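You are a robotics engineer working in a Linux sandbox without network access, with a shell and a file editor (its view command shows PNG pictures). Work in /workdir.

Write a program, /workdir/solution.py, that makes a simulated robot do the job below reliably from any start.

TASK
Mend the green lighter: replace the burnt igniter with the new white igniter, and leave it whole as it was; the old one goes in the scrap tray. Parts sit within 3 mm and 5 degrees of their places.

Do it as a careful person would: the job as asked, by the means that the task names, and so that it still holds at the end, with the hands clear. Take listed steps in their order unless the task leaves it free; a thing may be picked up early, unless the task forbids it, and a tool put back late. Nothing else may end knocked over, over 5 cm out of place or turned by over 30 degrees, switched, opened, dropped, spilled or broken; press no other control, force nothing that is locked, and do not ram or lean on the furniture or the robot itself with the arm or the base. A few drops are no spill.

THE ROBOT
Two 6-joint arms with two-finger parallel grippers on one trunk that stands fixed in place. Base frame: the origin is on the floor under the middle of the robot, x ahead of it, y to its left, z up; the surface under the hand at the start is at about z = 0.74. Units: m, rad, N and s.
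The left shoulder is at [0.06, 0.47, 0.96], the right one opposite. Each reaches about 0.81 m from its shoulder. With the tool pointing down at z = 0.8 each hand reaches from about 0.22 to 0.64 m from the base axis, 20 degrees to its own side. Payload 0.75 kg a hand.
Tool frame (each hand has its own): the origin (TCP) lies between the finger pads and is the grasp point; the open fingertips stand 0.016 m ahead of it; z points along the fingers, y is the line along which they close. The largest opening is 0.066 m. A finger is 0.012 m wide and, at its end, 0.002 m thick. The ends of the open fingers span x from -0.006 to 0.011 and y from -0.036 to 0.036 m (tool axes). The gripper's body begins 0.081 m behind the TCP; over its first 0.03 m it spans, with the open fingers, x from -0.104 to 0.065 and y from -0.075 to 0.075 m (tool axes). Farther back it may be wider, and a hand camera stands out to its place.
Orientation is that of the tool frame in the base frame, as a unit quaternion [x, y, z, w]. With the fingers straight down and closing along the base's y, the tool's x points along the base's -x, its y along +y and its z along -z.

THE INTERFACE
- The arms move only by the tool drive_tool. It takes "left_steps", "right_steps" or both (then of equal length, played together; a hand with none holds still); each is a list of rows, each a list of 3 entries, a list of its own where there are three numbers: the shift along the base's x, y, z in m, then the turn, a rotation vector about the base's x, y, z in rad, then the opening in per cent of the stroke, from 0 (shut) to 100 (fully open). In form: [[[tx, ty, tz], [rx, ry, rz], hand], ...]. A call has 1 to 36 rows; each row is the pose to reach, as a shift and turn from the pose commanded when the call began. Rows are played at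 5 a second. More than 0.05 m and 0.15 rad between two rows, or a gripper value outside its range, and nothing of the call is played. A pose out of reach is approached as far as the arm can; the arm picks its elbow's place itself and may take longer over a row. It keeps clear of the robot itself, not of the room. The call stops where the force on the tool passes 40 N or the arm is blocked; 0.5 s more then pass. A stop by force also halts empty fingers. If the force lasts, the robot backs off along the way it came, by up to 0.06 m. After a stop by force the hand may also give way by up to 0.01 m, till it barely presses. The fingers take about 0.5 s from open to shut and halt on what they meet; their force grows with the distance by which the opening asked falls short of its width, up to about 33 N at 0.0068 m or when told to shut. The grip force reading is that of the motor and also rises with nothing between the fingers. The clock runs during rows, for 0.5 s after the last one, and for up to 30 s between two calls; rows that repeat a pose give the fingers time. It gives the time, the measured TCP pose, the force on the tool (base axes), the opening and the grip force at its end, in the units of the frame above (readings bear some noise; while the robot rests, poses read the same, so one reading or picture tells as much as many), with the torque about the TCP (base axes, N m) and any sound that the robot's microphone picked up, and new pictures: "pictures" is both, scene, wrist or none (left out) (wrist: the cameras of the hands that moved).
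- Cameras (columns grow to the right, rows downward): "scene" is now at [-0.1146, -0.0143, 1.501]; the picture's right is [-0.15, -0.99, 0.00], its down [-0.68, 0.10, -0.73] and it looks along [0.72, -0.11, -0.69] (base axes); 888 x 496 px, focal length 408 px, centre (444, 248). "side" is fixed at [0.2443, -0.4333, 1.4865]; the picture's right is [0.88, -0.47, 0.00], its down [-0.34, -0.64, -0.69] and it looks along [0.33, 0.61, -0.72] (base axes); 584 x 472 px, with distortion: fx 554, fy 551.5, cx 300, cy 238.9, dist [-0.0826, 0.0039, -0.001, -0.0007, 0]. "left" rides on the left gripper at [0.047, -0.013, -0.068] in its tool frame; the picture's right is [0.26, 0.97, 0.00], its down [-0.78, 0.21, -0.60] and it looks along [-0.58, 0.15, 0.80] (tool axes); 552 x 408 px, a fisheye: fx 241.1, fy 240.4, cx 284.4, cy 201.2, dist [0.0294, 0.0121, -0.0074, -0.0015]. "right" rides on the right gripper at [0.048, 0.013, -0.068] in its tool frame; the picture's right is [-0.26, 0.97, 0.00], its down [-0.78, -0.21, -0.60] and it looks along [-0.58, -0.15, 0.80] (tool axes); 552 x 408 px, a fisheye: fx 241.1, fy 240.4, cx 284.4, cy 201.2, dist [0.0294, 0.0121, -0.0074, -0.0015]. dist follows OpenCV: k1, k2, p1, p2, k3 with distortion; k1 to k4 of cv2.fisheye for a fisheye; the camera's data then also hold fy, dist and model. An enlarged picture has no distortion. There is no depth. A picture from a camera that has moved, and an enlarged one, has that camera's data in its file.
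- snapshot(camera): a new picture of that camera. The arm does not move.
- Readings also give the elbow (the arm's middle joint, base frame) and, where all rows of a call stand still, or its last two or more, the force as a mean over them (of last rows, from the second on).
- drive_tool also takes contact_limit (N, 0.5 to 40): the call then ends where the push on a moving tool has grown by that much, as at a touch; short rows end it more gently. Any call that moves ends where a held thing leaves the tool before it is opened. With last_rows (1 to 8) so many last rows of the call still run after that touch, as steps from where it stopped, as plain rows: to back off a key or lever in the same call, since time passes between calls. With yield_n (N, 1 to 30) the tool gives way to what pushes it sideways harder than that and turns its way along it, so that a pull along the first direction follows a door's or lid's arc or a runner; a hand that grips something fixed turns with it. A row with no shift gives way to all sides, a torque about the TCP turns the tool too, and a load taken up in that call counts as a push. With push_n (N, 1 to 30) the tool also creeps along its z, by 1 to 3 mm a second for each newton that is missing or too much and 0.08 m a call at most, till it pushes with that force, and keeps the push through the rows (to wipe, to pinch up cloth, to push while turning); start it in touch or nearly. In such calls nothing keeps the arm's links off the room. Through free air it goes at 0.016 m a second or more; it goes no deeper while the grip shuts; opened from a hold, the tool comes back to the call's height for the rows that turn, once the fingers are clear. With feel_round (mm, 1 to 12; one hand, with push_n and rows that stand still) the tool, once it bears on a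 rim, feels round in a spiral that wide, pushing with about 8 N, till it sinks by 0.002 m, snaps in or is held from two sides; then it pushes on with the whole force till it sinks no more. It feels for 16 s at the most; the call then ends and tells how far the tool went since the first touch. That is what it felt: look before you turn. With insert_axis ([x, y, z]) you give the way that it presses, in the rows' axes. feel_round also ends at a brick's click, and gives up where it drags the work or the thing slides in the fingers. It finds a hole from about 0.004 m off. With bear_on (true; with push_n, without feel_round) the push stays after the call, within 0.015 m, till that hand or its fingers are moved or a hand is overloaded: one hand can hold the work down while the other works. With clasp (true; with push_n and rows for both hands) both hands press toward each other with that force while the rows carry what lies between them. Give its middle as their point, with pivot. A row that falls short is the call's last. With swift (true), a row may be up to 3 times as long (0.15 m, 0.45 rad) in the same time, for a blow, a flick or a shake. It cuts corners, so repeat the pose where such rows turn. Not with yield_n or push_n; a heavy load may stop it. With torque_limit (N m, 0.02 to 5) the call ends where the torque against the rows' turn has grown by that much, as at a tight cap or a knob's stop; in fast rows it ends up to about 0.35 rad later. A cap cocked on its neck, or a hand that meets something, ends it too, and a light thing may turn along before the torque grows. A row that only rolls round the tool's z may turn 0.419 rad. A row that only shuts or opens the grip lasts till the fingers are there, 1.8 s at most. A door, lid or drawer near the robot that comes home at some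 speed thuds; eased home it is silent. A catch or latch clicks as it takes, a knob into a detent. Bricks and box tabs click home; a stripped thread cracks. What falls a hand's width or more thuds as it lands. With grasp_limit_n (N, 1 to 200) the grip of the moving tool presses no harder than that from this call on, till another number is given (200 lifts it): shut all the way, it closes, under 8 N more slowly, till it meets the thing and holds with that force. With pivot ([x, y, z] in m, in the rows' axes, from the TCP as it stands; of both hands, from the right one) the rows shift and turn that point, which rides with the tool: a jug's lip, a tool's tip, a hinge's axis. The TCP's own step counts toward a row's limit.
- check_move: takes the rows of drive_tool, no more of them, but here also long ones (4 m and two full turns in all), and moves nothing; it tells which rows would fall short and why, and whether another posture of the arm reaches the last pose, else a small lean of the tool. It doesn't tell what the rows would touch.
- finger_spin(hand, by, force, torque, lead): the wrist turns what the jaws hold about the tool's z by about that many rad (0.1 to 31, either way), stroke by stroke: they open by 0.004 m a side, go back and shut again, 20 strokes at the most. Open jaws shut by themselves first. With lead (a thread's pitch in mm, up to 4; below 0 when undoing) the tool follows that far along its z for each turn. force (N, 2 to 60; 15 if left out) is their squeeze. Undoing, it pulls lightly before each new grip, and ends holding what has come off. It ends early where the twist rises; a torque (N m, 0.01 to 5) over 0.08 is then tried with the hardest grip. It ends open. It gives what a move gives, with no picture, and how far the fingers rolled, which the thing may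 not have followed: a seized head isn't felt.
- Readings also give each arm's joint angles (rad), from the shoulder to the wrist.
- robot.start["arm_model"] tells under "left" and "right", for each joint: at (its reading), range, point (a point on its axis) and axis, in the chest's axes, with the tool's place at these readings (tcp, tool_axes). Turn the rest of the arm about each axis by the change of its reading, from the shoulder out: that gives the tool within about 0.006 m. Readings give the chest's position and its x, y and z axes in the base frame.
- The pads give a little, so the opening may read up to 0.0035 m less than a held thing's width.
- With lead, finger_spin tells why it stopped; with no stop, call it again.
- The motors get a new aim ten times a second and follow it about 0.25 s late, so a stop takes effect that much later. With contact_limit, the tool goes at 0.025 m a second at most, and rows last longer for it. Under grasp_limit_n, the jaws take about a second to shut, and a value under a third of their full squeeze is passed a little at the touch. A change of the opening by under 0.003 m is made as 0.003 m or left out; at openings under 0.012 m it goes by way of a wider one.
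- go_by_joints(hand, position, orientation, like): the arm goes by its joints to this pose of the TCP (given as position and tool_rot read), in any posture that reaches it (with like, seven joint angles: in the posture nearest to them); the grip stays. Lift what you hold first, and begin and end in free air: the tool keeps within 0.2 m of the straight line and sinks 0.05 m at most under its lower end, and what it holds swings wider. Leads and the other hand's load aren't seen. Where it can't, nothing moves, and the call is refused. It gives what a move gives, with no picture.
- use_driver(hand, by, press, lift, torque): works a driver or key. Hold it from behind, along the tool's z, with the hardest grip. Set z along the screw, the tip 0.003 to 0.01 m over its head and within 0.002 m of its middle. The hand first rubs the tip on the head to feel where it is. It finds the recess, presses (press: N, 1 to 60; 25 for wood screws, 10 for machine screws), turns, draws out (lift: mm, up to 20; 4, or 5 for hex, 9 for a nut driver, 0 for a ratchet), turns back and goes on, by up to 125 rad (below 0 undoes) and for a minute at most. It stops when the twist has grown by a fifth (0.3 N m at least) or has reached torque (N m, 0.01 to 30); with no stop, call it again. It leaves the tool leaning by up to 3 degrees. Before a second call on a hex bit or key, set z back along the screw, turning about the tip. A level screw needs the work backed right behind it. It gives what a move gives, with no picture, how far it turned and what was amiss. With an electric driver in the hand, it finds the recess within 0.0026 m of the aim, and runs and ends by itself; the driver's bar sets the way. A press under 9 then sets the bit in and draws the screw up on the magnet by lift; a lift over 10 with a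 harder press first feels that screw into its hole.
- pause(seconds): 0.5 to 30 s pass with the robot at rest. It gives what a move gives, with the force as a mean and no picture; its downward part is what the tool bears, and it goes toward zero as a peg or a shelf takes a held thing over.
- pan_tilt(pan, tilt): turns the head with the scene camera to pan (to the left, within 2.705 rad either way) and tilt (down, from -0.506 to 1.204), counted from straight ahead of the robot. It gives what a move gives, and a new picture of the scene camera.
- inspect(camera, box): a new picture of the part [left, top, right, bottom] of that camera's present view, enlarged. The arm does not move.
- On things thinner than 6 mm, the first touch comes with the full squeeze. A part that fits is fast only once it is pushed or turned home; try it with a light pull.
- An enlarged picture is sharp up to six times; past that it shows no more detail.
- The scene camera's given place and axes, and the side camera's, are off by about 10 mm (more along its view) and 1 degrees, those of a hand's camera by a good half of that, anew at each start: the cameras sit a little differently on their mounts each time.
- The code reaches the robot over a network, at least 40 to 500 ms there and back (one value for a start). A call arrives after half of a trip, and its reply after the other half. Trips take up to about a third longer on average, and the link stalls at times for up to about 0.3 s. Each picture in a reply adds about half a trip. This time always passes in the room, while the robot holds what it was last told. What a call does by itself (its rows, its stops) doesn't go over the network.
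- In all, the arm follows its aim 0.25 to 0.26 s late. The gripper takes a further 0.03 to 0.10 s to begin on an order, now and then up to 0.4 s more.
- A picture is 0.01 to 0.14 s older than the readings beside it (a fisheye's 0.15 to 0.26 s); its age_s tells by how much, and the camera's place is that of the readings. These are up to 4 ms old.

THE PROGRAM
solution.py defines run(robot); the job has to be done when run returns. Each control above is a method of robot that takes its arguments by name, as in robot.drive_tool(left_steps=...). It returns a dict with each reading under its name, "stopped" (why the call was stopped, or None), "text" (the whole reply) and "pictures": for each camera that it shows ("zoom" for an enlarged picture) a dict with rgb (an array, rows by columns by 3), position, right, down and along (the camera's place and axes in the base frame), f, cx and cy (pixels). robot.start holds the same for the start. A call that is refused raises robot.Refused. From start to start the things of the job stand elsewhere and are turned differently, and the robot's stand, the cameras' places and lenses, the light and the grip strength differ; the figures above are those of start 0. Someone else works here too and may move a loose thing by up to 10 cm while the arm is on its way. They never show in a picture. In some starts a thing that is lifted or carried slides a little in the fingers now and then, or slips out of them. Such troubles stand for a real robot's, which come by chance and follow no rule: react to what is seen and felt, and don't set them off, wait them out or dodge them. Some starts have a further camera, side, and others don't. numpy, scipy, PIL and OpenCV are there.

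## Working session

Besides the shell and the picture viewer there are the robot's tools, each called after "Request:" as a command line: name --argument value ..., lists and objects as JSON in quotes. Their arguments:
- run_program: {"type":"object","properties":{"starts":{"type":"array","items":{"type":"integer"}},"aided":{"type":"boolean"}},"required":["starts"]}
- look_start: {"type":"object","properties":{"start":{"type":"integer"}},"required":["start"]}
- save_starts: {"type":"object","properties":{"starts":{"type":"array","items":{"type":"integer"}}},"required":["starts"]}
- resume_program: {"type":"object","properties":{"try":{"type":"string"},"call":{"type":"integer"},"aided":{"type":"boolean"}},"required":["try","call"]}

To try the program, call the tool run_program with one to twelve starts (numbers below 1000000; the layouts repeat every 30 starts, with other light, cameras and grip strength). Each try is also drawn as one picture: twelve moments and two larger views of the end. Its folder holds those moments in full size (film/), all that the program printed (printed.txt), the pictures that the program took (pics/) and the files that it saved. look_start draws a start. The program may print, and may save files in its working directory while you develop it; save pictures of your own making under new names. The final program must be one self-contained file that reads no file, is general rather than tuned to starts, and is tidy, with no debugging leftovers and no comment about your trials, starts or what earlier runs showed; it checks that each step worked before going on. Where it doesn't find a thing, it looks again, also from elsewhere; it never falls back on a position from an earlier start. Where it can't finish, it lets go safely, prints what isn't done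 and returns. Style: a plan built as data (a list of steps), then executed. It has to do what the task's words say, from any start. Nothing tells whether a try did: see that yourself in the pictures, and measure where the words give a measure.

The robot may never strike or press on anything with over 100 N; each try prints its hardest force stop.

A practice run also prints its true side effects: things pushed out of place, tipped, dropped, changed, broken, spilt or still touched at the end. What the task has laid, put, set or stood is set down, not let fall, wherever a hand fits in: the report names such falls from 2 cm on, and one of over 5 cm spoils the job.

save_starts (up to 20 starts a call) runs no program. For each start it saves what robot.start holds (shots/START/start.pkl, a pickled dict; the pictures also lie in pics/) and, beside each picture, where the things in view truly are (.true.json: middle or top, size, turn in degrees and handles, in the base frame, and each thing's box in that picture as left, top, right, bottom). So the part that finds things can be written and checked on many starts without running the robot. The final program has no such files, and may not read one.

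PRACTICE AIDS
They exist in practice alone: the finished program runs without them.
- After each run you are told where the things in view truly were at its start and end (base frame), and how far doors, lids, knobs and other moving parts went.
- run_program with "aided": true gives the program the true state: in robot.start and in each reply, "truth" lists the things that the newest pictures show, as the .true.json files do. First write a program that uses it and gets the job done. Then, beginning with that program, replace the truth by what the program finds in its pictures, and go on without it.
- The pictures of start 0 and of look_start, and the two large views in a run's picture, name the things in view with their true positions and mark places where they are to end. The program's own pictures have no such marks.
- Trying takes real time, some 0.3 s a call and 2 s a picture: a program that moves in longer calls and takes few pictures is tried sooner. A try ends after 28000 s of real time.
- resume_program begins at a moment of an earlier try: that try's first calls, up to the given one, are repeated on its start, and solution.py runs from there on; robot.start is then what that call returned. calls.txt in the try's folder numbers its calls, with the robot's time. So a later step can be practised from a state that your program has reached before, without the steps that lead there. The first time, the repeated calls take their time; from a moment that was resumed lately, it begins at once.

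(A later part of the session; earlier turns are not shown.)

View /workdir/runs/044_start0/film.png

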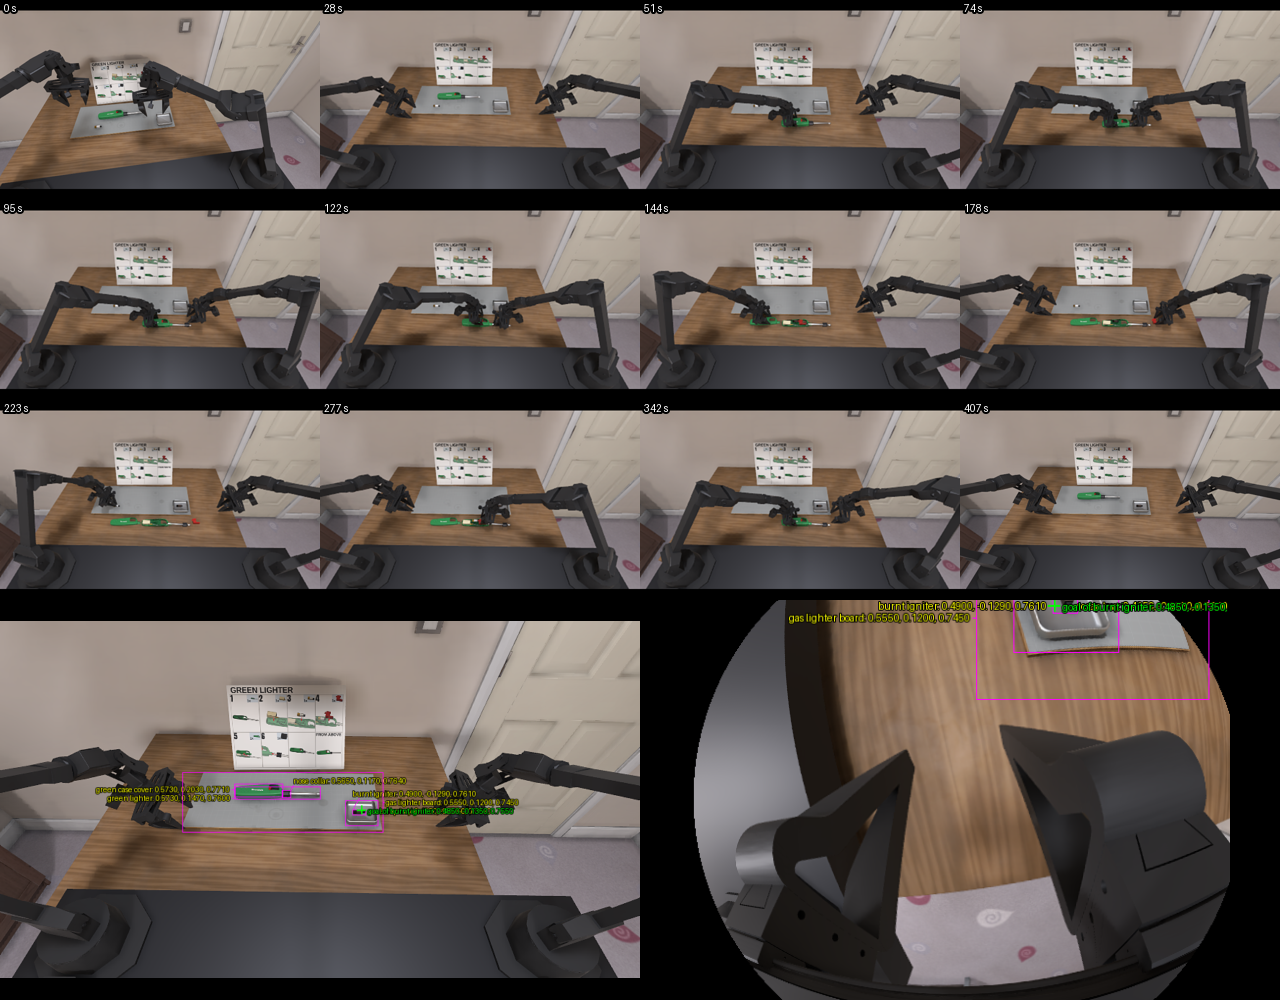

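```bash
cd /workdir && sed -n '/=== 9/,$p' runs/044_start1/log.txt | grep -v 'board r' | cut -c1-230 | sed -n 14,40p
```

```text
  #272 t387 L n5 tip[372.1 165.1 744.5] F[-5 3 3] w49.6  e[-8 13 -4 54 -4 -63]
    fit[143] #273 L cover(held) r4 ok 0.99 n165 chi0 d[0.4 -0.3 0.0 0.0 0.0 -0.3] tipd[0.0 0.0 0.0] [370.2 143.0 727.0][0.0 0.0 -0.4]
  #274 t389 L n2 tip[373.8 165.1 750.2] F[-1 0 -7] w49.6  e[-8 -26 -3 65 -3 -68] miss [1.6 0.0 1.7 0.1 -0.4 -0.1] touch
  #275 t390 L n2 tip[373.5 164.3 759.4] F[5 -5 -6] w49.6  e[-8 -25 9 59 -7 -63] miss [1.3 -0.8 2.8 -0.1 -0.3 -0.2] touch
  #276 t391 L n3 tip[372.4 164.2 792.3] F[8 -4 -6] w49.6  e[-9 -23 8 48 -2 -52] miss [0.2 -0.9 2.8 -0.4 -0.4 -0.2] 
  #277 t394 L n8 tip[432.7 4.7 781.3] F[-10 10 2] w49.5  e[-2 -1 2 34 -14 -29] miss [-3.2 0.2 -8.2 0.2 0.9 -1.0] 
    fit[145] #278 L cover(held) r4 NO 0.29 n48 chi1 d[0.0 -0.0 0.0 -0.0 0.0 -0.0] tipd[0.0 0.0 0.0] 
    fit[146] #278 L cover(held) r11 NO 0.37 n61 chi5 d[0.0 -0.0 0.0 -0.0 0.0 -0.0] tipd[0.0 0.0 0.0] 
    fit[147] #278 L cover(held) r24 NO 0.37 n62 chi2 d[0.0 -0.0 0.0 -0.0 0.0 -0.0] tipd[0.0 0.0 0.0] 
   TRUTH white ign [377 18 755] y-92 t0 | green cas [431 37 783] y-94 t2 | nose coll [358 -165 752] y-2 t90 | scrap tra [485 -135 762] y-90 t0 | green lig [369 -46 749] y-92 t0 | red trigg [372 -20 753] y-91 t0 | gas tank [366 62 
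!!! TROUBLE the cover isn't where it should be
  #279 t397 L n9 tip[373.5 177.7 796.0] F[7 -7 -5] w49.5  e[-11 -24 8 51 -10 -58] miss [1.8 -0.1 6.6 -0.1 -0.9 0.6] 
  #280 t399 L n3 tip[370.4 180.1 755.4] F[1 -1 3] w49.5  e[-10 15 6 55 -7 -63] miss [-1.2 2.3 -3.1 0.4 0.3 0.3] 
  #281 t400 L n2 tip[371.1 179.4 748.2] F[-6 4 4] w49.5  e[-4 14 -3 70 -10 -74] miss [-0.5 1.6 -1.3 0.4 0.1 -0.1] 
  #282 t401 L n2 tip[372.9 176.4 744.5] F[-2 3 5] w49.5  e[-6 18 -2 56 -5 -61] miss [1.3 -1.4 1.5 -0.3 -0.4 -0.1] touch
  #283 t405 L n5 tip[372.9 176.4 744.4] F[-1 1 0] w65.5  e[-6 17 -2 58 -5 -60]
  #284 t406 L n2 tip[373.5 176.2 758.4] F[7 -6 -7] w65.5  e[-6 -22 5 56 0 -62] miss [0.6 -0.2 2.0 -0.2 -0.4 0.1] touch
  #285 t407 L n3 tip[373.7 175.6 795.3] F[0 0 -6] w65.5  e[-7 -22 -5 57 -1 -61] miss [0.8 -0.8 2.3 -0.2 -0.4 0.0] 
=== 9 close the cover (call 285)
  #286 t409 L n5 tip[371.2 249.5 843.0] F[8 -4 -4] w65.5  e[-16 -17 6 40 2 -49] miss [-0.3 -4.0 3.0 -0.8 -0.6 -0.5] 
    seek cover 0.98 [370.0 154.2 727.0][0.0 0.0 -1.3]
    fit[149] #287 L cover r4 ok 0.99 n183 chi0 d[-0.0 0.2 0.7 -0.0 0.0 -0.1] tipd[0.1 0.3 -0.6] [370.2 154.8 727.0][0.0 -0.0 -1.3]
  #288 t412 L n5 tip[370.4 179.3 788.6] F[-5 5 4] w65.5  e[-6 12 -4 49 -11 -49] miss [-2.1 2.5 -5.5 0.5 1.0 0.0] 
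    fit[150] #289 L cover r4 ok 0.99 n183 chi1 d[-0.9 0.5 -0.6 0.0 0.0 -0.1] tipd[0.3 -0.3 0.6] [369.6 155.0 727.0][0.0 -0.0 -1.4]
  #290 t414 L n2 tip[373.9 177.5 770.6] F[2 0 3] w65.5  e[-5 13 10 56 -11 -66] miss [1.3 0.7 0.6 0.1 0.1 0.4] 
    fit[152] #291 L cover r4 ok 0.99 n183 chi0 d[0.7 0.0 0.2 -0.0 0.0 0.1] tipd[-0.1 0.0 -0.2] [370.9 154.9 727.0][-0.0 -0.0 -1.3]
  #292 t416 L n2 tip[372.8 177.6 756.4] F[1 -1 4] w65.5  e[-5 12 10 61 -12 -72] miss [-0.0 0.8 -0.6 0.2 0.1 0.2] 
```

Request:
run_program --starts '[2,3,4,5]' --aided true

```text
start 2: the program ran to its end; ended at 468 s after 408 calls; force stops 0; side effects: none; picture: runs/045_start2/film.png
truly, at the start (base frame, m): white igniter middle [0.485, 0.284, 0.757], turned -90.0 degrees; green case cover middle [0.572, 0.202, 0.771], turned -90.0 degrees; nose collar middle [0.565, 0.116, 0.764], turned 88.0 degrees; scrap tray top [0.485, -0.135, 0.755], turned -90.0 degrees; scrap tray middle [0.485, -0.135, 0.762], turned -90.0 degrees; gas lighter board middle [0.555, 0.12, 0.745], turned -90.0 degrees; green lighter middle [0.572, 0.146, 0.76], turned -90.0 degrees
truly, at the end (base frame, m): white igniter middle [0.578, 0.211, 0.766], turned -91.0 degrees; red trigger middle [0.574, 0.173, 0.764], turned -91.0 degrees; green case cover middle [0.572, 0.203, 0.771], turned -90.0 degrees; nose collar middle [0.564, 0.117, 0.764], turned 179.0 degrees; burnt igniter middle [0.49, -0.134, 0.761], turned -90.0 degrees; scrap tray top [0.485, -0.135, 0.755], turned -90.0 degrees; scrap tray middle [0.485, -0.135, 0.762], turned -90.0 degrees; green lighter middle [0.572, 0.147, 0.76], turned -91.0 degrees; gas lighter board middle [0.555, 0.12, 0.745], turned -90.0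 degrees
TROUBLE 1 call 28 a move was stopped: stopped in row 6 (left hand): the held thing left the tool; the commanded pose is now the measured one
MENDED
0@0 1@12 2@55 3@94 4@125 5@137 6@166 7@190 8@221 9@254 10@329 11@382 12@407 cpu 27

start 3: the program ran to its end; ended at 395 s after 264 calls; force stops 0; side effects: gl shell was pushed out of place; picture: runs/045_start3/film.png
truly, at the start (base frame, m): white igniter middle [0.485, 0.285, 0.757], turned -90.0 degrees; red trigger middle [0.574, 0.172, 0.764], turned -90.0 degrees; green case cover middle [0.572, 0.202, 0.771], turned -90.0 degrees; nose collar middle [0.565, 0.116, 0.764], turned 88.0 degrees; scrap tray top [0.485, -0.135, 0.755], turned -90.0 degrees; scrap tray middle [0.485, -0.135, 0.762], turned -90.0 degrees; gas lighter board middle [0.555, 0.12, 0.745], turned -90.0 degrees; green lighter middle [0.572, 0.146, 0.76], turned -90.0 degrees
truly, at the end (base frame, m): white igniter middle [0.485, 0.285, 0.757], turned -90.0 degrees; red trigger middle [0.379, -0.011, 0.753], turned -93.0 degrees; green case cover middle [0.379, 0.02, 0.76], turned -93.0 degrees; nose collar middle [0.363, -0.147, 0.752], turned 2.0 degrees; scrap tray top [0.485, -0.135, 0.755], turned -90.0 degrees; scrap tray middle [0.485, -0.135, 0.762], turned -90.0 degrees; green lighter middle [0.376, -0.036, 0.749], turned -93.0 degrees; gas lighter board middle [0.555, 0.12, 0.745], turned -90.0 degrees
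TROUBLE 1 call 32 a move was stopped: stopped in row 4 (left hand): the held thing left the tool; the commanded pose is now the measured one
TROUBLE 1 call 54 a move was stopped: stopped in row 2 (left hand): the held thing left the tool; the commanded pose is now the measured one
TROUBLE 3 call 176 the cover doesn't come off
TROUBLE 3 call 218 the cover doesn't come off
TROUBLE 3 call 256 the cover doesn't come off
NOT DONE 3
0@0 1@12 2@81 3@132 cpu 17

start 4: the program ran to its end; ended at 578 s after 501 calls; force stops 0; side effects: none; picture: runs/045_start4/film.png
truly, at the start (base frame, m): white igniter middle [0.485, 0.285, 0.757], turned -90.0 degrees; green case cover middle [0.572, 0.202, 0.771], turned -90.0 degrees; nose collar middle [0.565, 0.116, 0.764], turned 88.0 degrees; scrap tray top [0.485, -0.135, 0.755], turned -90.0 degrees; scrap tray middle [0.485, -0.135, 0.762], turned -90.0 degrees; green lighter middle [0.572, 0.146, 0.76], turned -90.0 degrees; gas lighter board middle [0.555, 0.12, 0.745], turned -90.0 degrees
truly, at the end (base frame, m): white igniter middle [0.578, 0.208, 0.766], turned -90.0 degrees; red trigger middle [0.574, 0.17, 0.764], turned -90.0 degrees; green case cover middle [0.572, 0.2, 0.771], turned -90.0 degrees; nose collar middle [0.564, 0.114, 0.764], turned 179.0 degrees; burnt igniter middle [0.485, -0.134, 0.761], turned -90.0 degrees; scrap tray top [0.485, -0.135, 0.755], turned -90.0 degrees; scrap tray middle [0.485, -0.135, 0.762], turned -90.0 degrees; green lighter middle [0.571, 0.144, 0.76], turned -90.0 degrees; gas lighter board middle [0.555, 0.12, 0.745], turned -90.0 degrees
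TROUBLE 7 call 285 the new igniter doesn't go into its seat
MENDED
0@0 1@12 2@48 3@101 4@141 5@153 6@179 7@207 8@346 9@377 10@423 11@474 12@500 cpu 32

start 5: the program ran to its end; ended at 312 s after 200 calls; force stops 0; side effects: gl shell was pushed out of place; picture: runs/045_start5/film.png
truly, at the start (base frame, m): white igniter middle [0.485, 0.284, 0.757], turned -90.0 degrees; red trigger middle [0.575, 0.171, 0.764], turned -90.0 degrees; green case cover middle [0.572, 0.202, 0.771], turned -90.0 degrees; nose collar middle [0.565, 0.116, 0.764], turned 88.0 degrees; scrap tray top [0.485, -0.135, 0.755], turned -90.0 degrees; scrap tray middle [0.485, -0.135, 0.762], turned -90.0 degrees; gas lighter board middle [0.555, 0.12, 0.745], turned -90.0 degrees; green lighter middle [0.572, 0.146, 0.76], turned -90.0 degrees
truly, at the end (base frame, m): white igniter middle [0.485, 0.284, 0.757], turned -90.0 degrees; red trigger middle [0.377, -0.013, 0.753], turned -94.0 degrees; green case cover middle [0.377, 0.013, 0.763], turned -94.0 degrees; nose collar middle [0.358, -0.158, 0.752], turned -4.0 degrees; scrap tray top [0.485, -0.135, 0.755], turned -90.0 degrees; scrap tray middle [0.485, -0.135, 0.762], turned -90.0 degrees; green lighter middle [0.373, -0.038, 0.749], turned -93.0 degrees; gas lighter board middle [0.555, 0.12, 0.745], turned -90.0 degrees
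TROUBLE 3 call 116 the cover doesn't come off
TROUBLE 3 call 154 the cover doesn't come off
TROUBLE 3 call 192 the cover doesn't come off
NOT DONE 3
0@0 1@12 2@37 3@84 cpu 14
```

```bash
cd /workdir; for r in 045_start3 045_start5; do echo "--- $r"; sed -n '/=== 3/,$p' runs/$r/log.txt | sed '/TROUBLE/q' | grep -v 'board r' | cut -c1-230 | tail -32; done
```

```text
--- 045_start3
    fit[72] #147 L lighter r4 ok 0.80 n147 chi6 d[1.4 1.8 3.7 0.1 0.0 0.7] tipd[-0.9 -0.7 -3.7] [365.3 -41.8 740.0][0.0 -0.0 -0.9]
  #148 t224 L n2 tip[369.4 -19.3 781.6] F[-8 10 2] w65.6  e[-3 19 -11 22 -5 -7] miss [0.0 0.7 -1.4 0.4 0.1 -0.3] 
    fit[74] #149 L lighter r4 ok 0.80 n147 chi1 d[-0.2 0.6 -0.0 0.1 0.0 -0.0] tipd[-0.1 -0.1 -0.0] [366.9 -41.6 740.0][0.0 -0.0 -1.0]
  #150 t226 L n2 tip[369.5 -19.0 770.2] F[3 -3 4] w65.6  e[-2 21 2 21 -6 -12] miss [0.2 0.7 0.1 0.1 0.2 0.2] 
  #151 t227 L n2 tip[368.7 -18.9 759.8] F[2 -2 3] w65.6  e[2 20 2 25 -5 -22] miss [-0.5 0.8 -1.3 0.3 0.3 0.4] 
  #152 t228 L n2 tip[368.7 -19.1 755.2] F[3 -3 2] w65.6  e[-3 19 -3 17 2 -11] miss [-0.6 0.6 -1.8 -0.0 0.1 0.1] 
    fit[76] #153 L lighter r4 ok 0.75 n138 chi2 d[1.4 0.2 0.3 0.1 0.0 0.2] tipd[-0.1 -0.1 -0.4] [368.3 -41.5 740.0][0.0 -0.0 -0.8]
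  #154 t230 L n3 tip[372.1 -21.3 770.5] F[-2 1 -5] w65.6  e[-5 -26 -8 22 7 -15] miss [1.4 -1.7 0.4 -0.2 -0.4 0.0] 
  #155 t232 L n3 tip[369.1 -18.5 758.7] F[2 -2 3] w65.6  e[-5 18 -2 22 1 -14] miss [-1.5 1.0 -2.3 0.2 0.1 -0.1] 
  #156 t233 L n2 tip[370.5 -19.6 755.2] F[-7 9 3] w65.6  e[-5 17 -17 19 8 -9] miss [-0.1 -0.0 -1.8 -0.1 -0.2 -0.0] 
    fit[78] #157 L lighter r4 ok 0.74 n137 chi0 d[0.5 0.3 -0.1 0.0 -0.0 0.0] tipd[-0.0 -0.1 0.1] [368.9 -41.3 740.1][0.0 -0.0 -0.9]
  #158 t235 L n2 tip[371.6 -20.3 770.8] F[-2 1 -5] w65.6  e[-4 -26 -11 16 6 -5] miss [0.4 -1.0 0.7 -0.2 -0.2 -0.2] 
  #159 t237 L n3 tip[369.8 -18.1 758.9] F[-1 1 2] w65.6  e[-5 20 -10 14 10 -7] miss [-1.4 1.2 -2.2 -0.0 0.1 0.2] 
  #160 t238 L n2 tip[370.8 -18.5 755.5] F[-6 9 3] w65.6  e[-4 16 -14 17 4 -12] miss [-0.4 0.8 -1.5 0.3 0.2 0.0] 
    fit[80] #161 L lighter r4 ok 0.74 n137 chi0 d[0.1 0.0 -0.1 0.0 -0.0 -0.1] tipd[-0.0 -0.1 0.1] [369.1 -41.3 740.1][0.0 -0.0 -1.0]
  #162 t240 L n2 tip[372.0 -20.2 772.8] F[-2 2 -5] w65.6  e[-2 -23 -9 10 1 -2] miss [0.6 -0.8 2.8 -0.3 0.1 -0.2] 
  #163 t241 L n2 tip[370.5 -19.0 761.6] F[2 -3 3] w65.6  e[-1 22 -4 24 1 -19] miss [-0.9 0.3 0.5 0.2 -0.0 0.2] 
  #164 t243 L n2 tip[372.4 -20.5 757.3] F[-4 4 2] w65.6  e[-6 18 -12 22 5 -17] miss [1.0 -1.1 0.3 -0.1 -0.2 0.2] 
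    fit[82] #165 L lighter r4 ok 0.73 n135 chi0 d[0.1 0.4 -0.0 0.0 -0.0 0.0] tipd[-0.0 -0.1 0.0] [369.3 -41.0 740.1][0.0 -0.0 -1.0]
  #166 t246 L n5 tip[372.5 -20.7 757.5] F[-6 7 3] w49.4  e[-6 18 -10 20 3 -14]
  #167 t247 L n2 tip[372.4 -20.6 757.5] F[-3 2 -11] w49.4  e[-6 -32 -9 21 1 -14]
  #168 t248 L n2 tip[372.5 -20.5 757.6] F[1 -5 -15] w49.4  e[-5 -41 -9 22 0 -14]
  #169 t250 L n2 tip[372.3 -20.3 757.7] F[4 -5 -16] w49.4  e[-6 -49 -9 25 -1 -17]
  #170 t251 L n2 tip[372.4 -20.1 757.7] F[3 -5 -20] w49.4  e[-6 -58 -9 27 -1 -18]
  #171 t252 L n2 tip[372.7 -20.2 758.1] F[3 -6 -20] w49.4  e[-6 -66 -9 27 -2 -19]
  #172 t254 L n2 tip[373.0 -20.2 758.2] F[7 -10 -21] w49.4  e[-6 -75 -9 27 -1 -17]
  #173 t255 L n2 tip[372.8 -20.0 758.4] F[2 -5 -24] w49.4  e[-5 -84 -9 28 -3 -18]
  #174 t256 L n2 tip[372.8 -19.9 758.6] F[6 -10 -25] w49.4  e[-6 -92 -8 31 -4 -19]
  #175 t258 L n2 tip[372.8 -19.8 759.0] F[5 -9 -27] w49.4  e[-6 -101 -8 32 -6 -21]
  #176 t259 L n3 tip[373.6 -19.8 757.7] F[0 1 6] w49.4  e[-3 17 -8 20 -2 -8]
   TRUTH white ign [485 285 757] y-90 t0 | red trigg [370 -15 755] y-92 t2 | green cas [368 15 762] y-92 t2 | nose coll [355 -162 752] y93 t92 | scrap tra [485 -135 762] y-90 t0 | green lig [366 -40 750] y-92 t2 |
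!!! TROUBLE the cover doesn't come off
--- 045_start5
    fit[37] #87 R lighter r4 ok 0.99 n183 chi0 d[-0.6 0.2 0.2 0.0 -0.0 -1.0] tipd[0.2 -0.1 -0.2] [362.8 -44.1 740.0][0.0 -0.0 -2.3]
  #88 t143 R n5 tip[356.4 -89.4 798.0] F[6 8 -5] w30.0  e[-13 -14 4 73 -12 -78] miss [2.2 -1.6 2.0 -0.5 -0.5 -0.6] 
    fit[38] #89 R lighter r4 ok 1.00 n66 chi0 d[0.3 0.7 -0.3 -0.0 0.1 -0.0] tipd[-0.1 -0.2 0.3] [363.1 -43.6 740.0][0.0 -0.0 -2.3]
  #90 t145 R n3 tip[354.9 -88.8 774.6] F[0 1 4] w30.0  e[-13 31 -3 86 -8 -95] miss [0.7 -1.5 2.6 -0.1 -0.3 -0.4] 
    fit[40] #91 R lighter r4 ok 1.00 n51 chi0 d[-0.2 0.2 0.0 -0.0 -0.0 0.1] tipd[0.0 -0.0 -0.0] [362.6 -43.4 740.0][0.0 -0.0 -2.2]
  #92 t147 R n2 tip[353.5 -89.4 757.3] F[-4 -4 4] w30.0  e[-12 31 -13 81 -7 -88] miss [-0.9 -2.3 -1.7 -0.2 0.1 -0.1] 
  #93 t148 R n2 tip[353.2 -89.0 748.2] F[-6 -6 4] w30.0  e[-7 30 -14 87 -7 -99] miss [-1.2 -1.9 -1.8 -0.3 0.2 -0.3] 
  #94 t149 R n2 tip[353.6 -86.6 745.6] F[-4 -4 4] w30.0  e[-8 30 -14 76 -3 -82] miss [-0.8 0.5 -0.5 0.1 -0.2 0.3] 
    fit[42] #95 R lighter r4 ok 0.94 n32 chi0 d[-0.0 -0.0 0.0 0.0 -0.1 0.0] tipd[-0.0 0.0 -0.0] [362.8 -43.4 740.0][0.0 -0.0 -2.2]
  #96 t152 R n5 tip[354.0 -86.2 745.5] F[-5 -5 3] w9.7  e[-8 29 -12 78 -3 -84]
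  #97 t153 R n2 tip[354.2 -85.6 743.7] F[-8 -11 25] w9.7  e[-9 73 -9 75 -2 -88]
  #98 t157 L n16 tip[361.3 -13.7 785.7] F[-8 11 1] w66.0  e[-5 8 -5 39 -18 -37] miss [-4.1 7.8 -21.3 2.3 1.5 -0.3] 
    fit[44] #99 L lighter r4 ok 0.81 n149 chi5 d[0.8 0.7 4.0 0.1 -0.0 0.1] tipd[-0.6 -0.3 -3.9] [363.0 -43.1 740.0][0.0 -0.0 -2.0]
  #100 t159 L n2 tip[368.3 -19.8 782.7] F[-7 9 3] w66.0  e[-9 7 -2 48 -28 -50] miss [0.8 1.5 -0.4 0.4 0.2 0.2] 
    fit[46] #101 L lighter r4 ok 0.81 n149 chi0 d[0.2 0.2 -0.2 0.1 0.0 0.0] tipd[-0.1 -0.1 0.2] [365.0 -43.2 740.1][0.0 -0.0 -2.2]
  #102 t161 L n2 tip[368.5 -21.4 770.6] F[3 -2 3] w66.0  e[-4 10 3 42 -17 -46] miss [0.7 -0.1 0.6 -0.3 -0.1 0.2] 
  #103 t163 L n2 tip[368.6 -22.0 761.5] F[-6 8 4] w66.0  e[-4 6 2 48 -29 -49] miss [0.8 -0.7 0.4 0.1 -0.0 -0.1] 
  #104 t164 L n2 tip[368.0 -21.8 758.1] F[1 -2 4] w66.0  e[-5 10 7 49 -22 -50] miss [0.2 -0.4 1.0 -0.1 -0.2 0.0] 
    fit[48] #105 L lighter r4 ok 0.74 n137 chi2 d[1.1 0.8 0.3 0.0 0.0 0.1] tipd[-0.1 -0.1 -0.3] [366.1 -42.6 740.0][0.0 -0.0 -2.1]
  #106 t167 L n5 tip[367.5 -21.6 756.8] F[1 1 5] w49.5  e[-4 8 6 44 -21 -46]
  #107 t168 L n2 tip[367.5 -21.5 756.9] F[7 -8 -8] w49.5  e[-5 -40 6 46 -21 -48]
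  #108 t169 L n2 tip[367.3 -21.3 757.1] F[6 -8 -10] w49.5  e[-5 -48 5 49 -22 -50]
  #109 t171 L n2 tip[367.2 -21.2 757.2] F[8 -11 -16] w49.5  e[-6 -57 5 53 -22 -53]
  #110 t172 L n2 tip[367.2 -20.9 757.2] F[9 -12 -17] w49.5  e[-6 -65 4 54 -22 -55]
  #111 t173 L n2 tip[367.1 -20.6 757.3] F[8 -11 -21] w49.5  e[-6 -73 2 56 -21 -57]
  #112 t174 L n2 tip[367.0 -20.4 757.4] F[14 -16 -21] w49.5  e[-6 -82 3 56 -23 -57]
  #113 t176 L n2 tip[367.1 -20.5 757.6] F[13 -17 -22] w49.5  e[-6 -90 2 56 -22 -57]
  #114 t177 L n2 tip[366.9 -20.3 757.8] F[7 -10 -25] w49.5  e[-6 -98 1 57 -23 -58]
  #115 t178 L n2 tip[366.9 -20.1 758.0] F[12 -15 -26] w49.5  e[-7 -107 1 59 -23 -60]
  #116 t180 L n3 tip[367.2 -19.8 757.0] F[-5 10 5] w49.5  e[-6 14 -2 55 -18 -56]
   TRUTH white ign [485 284 757] y-90 t0 | red trigg [370 -15 755] y-92 t2 | green cas [369 15 762] y-92 t2 | nose coll [354 -164 752] y86 t92 | scrap tra [485 -135 762] y-90 t0 | green lig [367 -40 750] y-92 t2 |
!!! TROUBLE the cover doesn't come off
```

```bash
cd /workdir && for r in 044_start0 044_start1 045_start2 045_start4; do echo "--- $r"; sed -n '/=== 3/,/=== 4/p' runs/$r/log.txt | grep -B9 -A3 'pop' | cut -c1-170; done
```

```text
--- 044_start0
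  #93 t122 L n2 tip[361.6 -19.7 769.4] F[-9 9 2] w65.9  e[-9 5 -6 43 -13 -47] miss [1.4 -0.7 -0.7 0.0 0.1 0.2] 
  #94 t123 L n2 tip[360.9 -19.4 761.8] F[2 -2 3] w65.9  e[-4 8 3 44 -13 -42] miss [0.7 -0.4 0.7 -0.0 -0.1 -0.2] 
  #95 t124 L n2 tip[360.5 -18.9 757.7] F[1 -2 2] w65.9  e[-5 10 0 45 -10 -40] miss [0.3 0.1 0.7 -0.0 -0.2 -0.2] 
    fit[46] #96 L lighter r4 ok 0.75 n138 chi1 d[0.6 0.4 0.1 0.0 0.0 0.1] tipd[-0.1 -0.1 -0.2] [358.0 -40.6 740.1][0.0 -0.0 -2.5]
    fit[47] #96 L board r6 ok 1.00 n42 chi2 d[-0.5 0.1 -0.0 0.1 -0.0 -0.0] tipd[0.5 -0.1 0.2] 
  #97 t126 L n5 tip[360.7 -19.1 757.6] F[0 2 7] w49.6  e[-3 9 -1 36 -10 -33]
  #98 t127 L n2 tip[360.8 -19.1 757.7] F[7 -7 -8] w49.6  e[-4 -39 -1 41 -10 -38]
  #99 t128 L n2 tip[361.0 -18.9 757.7] F[6 -7 -13] w49.6  e[-4 -48 -1 43 -10 -38]
  #100 t129 L n2 tip[360.7 -18.5 758.0] F[8 -9 -15] w49.6  e[-4 -56 -1 46 -13 -42]
  #101 t130 L n2 tip[363.3 -23.1 774.0] F[6 -7 -4] w49.6 heard: pop e[-4 -37 -1 41 -14 -42]
  #102 t131 L n2 tip[362.2 -20.2 790.5] F[1 -1 -7] w49.6  e[-9 -36 -13 34 -1 -29] miss [1.5 -1.0 1.0 -0.5 -0.3 -0.1] 
  #103 t132 R n2 tip[347.1 -81.9 743.9] F[4 5 2] w9.7  e[-12 18 -8 72 0 -86]
  #104 t134 R n5 tip[347.2 -83.5 742.7] F[-1 -1 0] w29.6  e[-11 18 -14 74 7 -82]
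--- 044_start1
  #100 t153 L n2 tip[370.3 -23.5 771.0] F[-4 4 4] w65.6  e[-10 4 1 40 -20 -38] miss [0.1 -1.1 0.9 -0.1 -0.3 -0.1] 
  #101 t154 L n2 tip[370.4 -21.8 760.1] F[-1 0 2] w65.6  e[-8 4 7 36 -14 -36] miss [0.3 0.6 -1.0 -0.1 -0.1 0.2] 
  #102 t156 L n2 tip[369.9 -21.5 756.2] F[-7 9 3] w65.6  e[-2 2 0 39 -22 -40] miss [-0.2 1.0 -0.8 0.3 0.2 -0.1] 
    fit[48] #103 L lighter r4 ok 0.76 n140 chi1 d[0.4 1.0 0.0 0.1 0.0 0.1] tipd[-0.0 -0.2 -0.1] [367.8 -43.5 740.1][0.0 -0.0 -2.2]
    fit[49] #103 L board r6 ok 1.00 n36 chi2 d[-0.5 0.1 -0.0 0.1 -0.0 -0.0] tipd[0.5 -0.1 0.2] 
  #104 t158 L n5 tip[370.9 -22.3 756.4] F[-4 7 4] w49.8  e[-1 0 3 38 -22 -38]
  #105 t160 L n2 tip[370.7 -22.4 756.4] F[3 -3 -8] w49.8  e[-3 -49 3 42 -22 -40]
  #106 t161 L n2 tip[370.7 -22.2 756.6] F[0 0 -15] w49.8  e[-3 -57 4 45 -24 -40]
  #107 t162 L n2 tip[370.9 -22.0 756.8] F[3 -6 -16] w49.8  e[-3 -66 4 49 -24 -42]
  #108 t164 L n2 tip[374.5 -27.9 775.1] F[-1 0 -5] w49.8 heard: pop e[-4 -46 8 45 -25 -42]
  #109 t165 L n2 tip[370.5 -20.9 786.8] F[1 -3 -7] w49.8  e[-7 -44 9 36 -23 -32] miss [-0.3 1.4 -1.5 0.3 0.3 -0.2] 
  #110 t166 R n2 tip[357.0 -86.4 744.1] F[7 6 4] w9.7  e[-13 22 -7 76 0 -93]
  #111 t169 R n5 tip[356.9 -86.1 744.2] F[1 1 1] w29.7  e[-13 22 -8 71 2 -84]
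--- 045_start2
  #112 t143 L n2 tip[365.6 -20.4 770.7] F[3 -3 3] w65.5  e[0 15 9 18 -2 -14] miss [-0.3 -0.7 0.6 -0.1 -0.3 0.0] 
  #113 t144 L n2 tip[365.4 -18.6 760.6] F[-7 8 3] w65.5  e[-2 14 -6 16 -11 -9] miss [-0.5 1.0 -0.5 0.2 0.2 -0.2] 
  #114 t145 L n2 tip[365.8 -19.2 756.7] F[-8 8 2] w65.5  e[3 12 -4 18 -13 -13] miss [-0.1 0.4 -0.3 0.1 0.2 -0.0] 
    fit[56] #115 L lighter r4 ok 0.79 n145 chi1 d[0.3 1.3 -0.2 0.1 0.1 0.0] tipd[-0.0 -0.2 0.1] [363.6 -40.5 740.1][0.0 0.0 -1.9]
    fit[57] #115 L board r6 ok 1.00 n37 chi1 d[-0.5 0.1 -0.1 -0.0 -0.0 0.0] tipd[0.4 0.0 0.1] 
  #116 t147 L n5 tip[366.8 -20.1 757.2] F[-5 7 4] w50.0  e[2 12 -3 17 -10 -8]
  #117 t148 L n2 tip[367.0 -20.1 757.5] F[4 -1 -8] w50.0  e[2 -36 -2 20 -10 -6]
  #118 t149 L n2 tip[367.2 -20.1 757.6] F[3 -2 -13] w50.0  e[2 -45 -2 21 -9 -6]
  #119 t150 L n2 tip[367.4 -20.0 757.7] F[4 -4 -15] w50.0  e[2 -54 -2 23 -9 -6]
  #120 t151 L n2 tip[369.6 -23.5 770.1] F[0 -1 -5] w50.0 heard: pop e[2 -41 -2 21 -9 -9]
  #121 t152 L n2 tip[368.7 -21.3 790.2] F[-2 1 -5] w50.0  e[-1 -30 -6 11 4 -2] miss [1.9 -1.2 1.1 -0.4 -0.4 0.0] 
  #122 t153 R n2 tip[355.8 -84.6 743.7] F[5 2 6] w9.8  e[0 -4 4 3 3 -9]
  #123 t155 R n5 tip[355.2 -85.2 743.3] F[1 1 1] w29.7  e[0 -4 2 3 3 -8]
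--- 045_start4
  #128 t159 L n2 tip[368.8 -20.9 763.5] F[-1 0 3] w66.1  e[-3 8 0 42 -15 -38] miss [0.7 -2.0 2.4 -0.6 -0.3 -0.4] 
  #129 t160 L n2 tip[369.4 -18.8 756.7] F[-3 6 2] w66.1  e[-4 5 0 50 -14 -48] miss [1.3 0.1 -0.4 0.1 -0.3 0.1] 
    fit[62] #130 L lighter r4 ok 0.76 n140 chi1 d[0.3 0.5 -0.3 0.1 0.1 -0.2] tipd[-0.1 -0.2 0.3] [365.6 -40.5 740.1][0.0 0.0 -2.5]
    fit[63] #130 L board r6 ok 1.00 n41 chi1 d[0.1 0.0 0.0 -0.0 -0.0 0.0] tipd[-0.2 0.1 -0.1] 
  #131 t162 L n5 tip[369.0 -19.0 756.7] F[-4 7 4] w49.9  e[-5 4 0 52 -15 -48]
  #132 t163 L n2 tip[369.1 -18.9 757.2] F[3 -2 -10] w49.9  e[-4 -44 1 53 -16 -48]
  #133 t164 L n2 tip[369.2 -18.8 757.3] F[7 -9 -14] w49.9  e[-4 -53 1 53 -17 -48]
  #134 t166 L n2 tip[369.1 -18.6 757.4] F[8 -11 -17] w49.9  e[-4 -61 0 53 -17 -48]
  #135 t166 L n2 tip[368.9 -18.2 757.5] F[4 -6 -18] w49.9  e[-4 -69 -1 55 -18 -50]
  #136 t168 L n2 tip[373.5 -25.0 781.3] F[2 -4 -5] w49.9 heard: pop e[-4 -38 1 50 -18 -48]
  #137 t169 L n2 tip[367.8 -18.7 787.4] F[-1 2 -5] w49.9  e[-3 -42 -2 38 -17 -36] miss [-1.2 0.3 -1.2 -0.0 0.3 -0.2] 
  #138 t170 R n2 tip[356.3 -84.3 743.7] F[2 1 4] w9.7  e[-13 16 0 77 3 -97]
  #139 t172 R n5 tip[355.5 -84.8 743.1] F[0 1 0] w29.7  e[-14 16 0 81 1 -93]
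```

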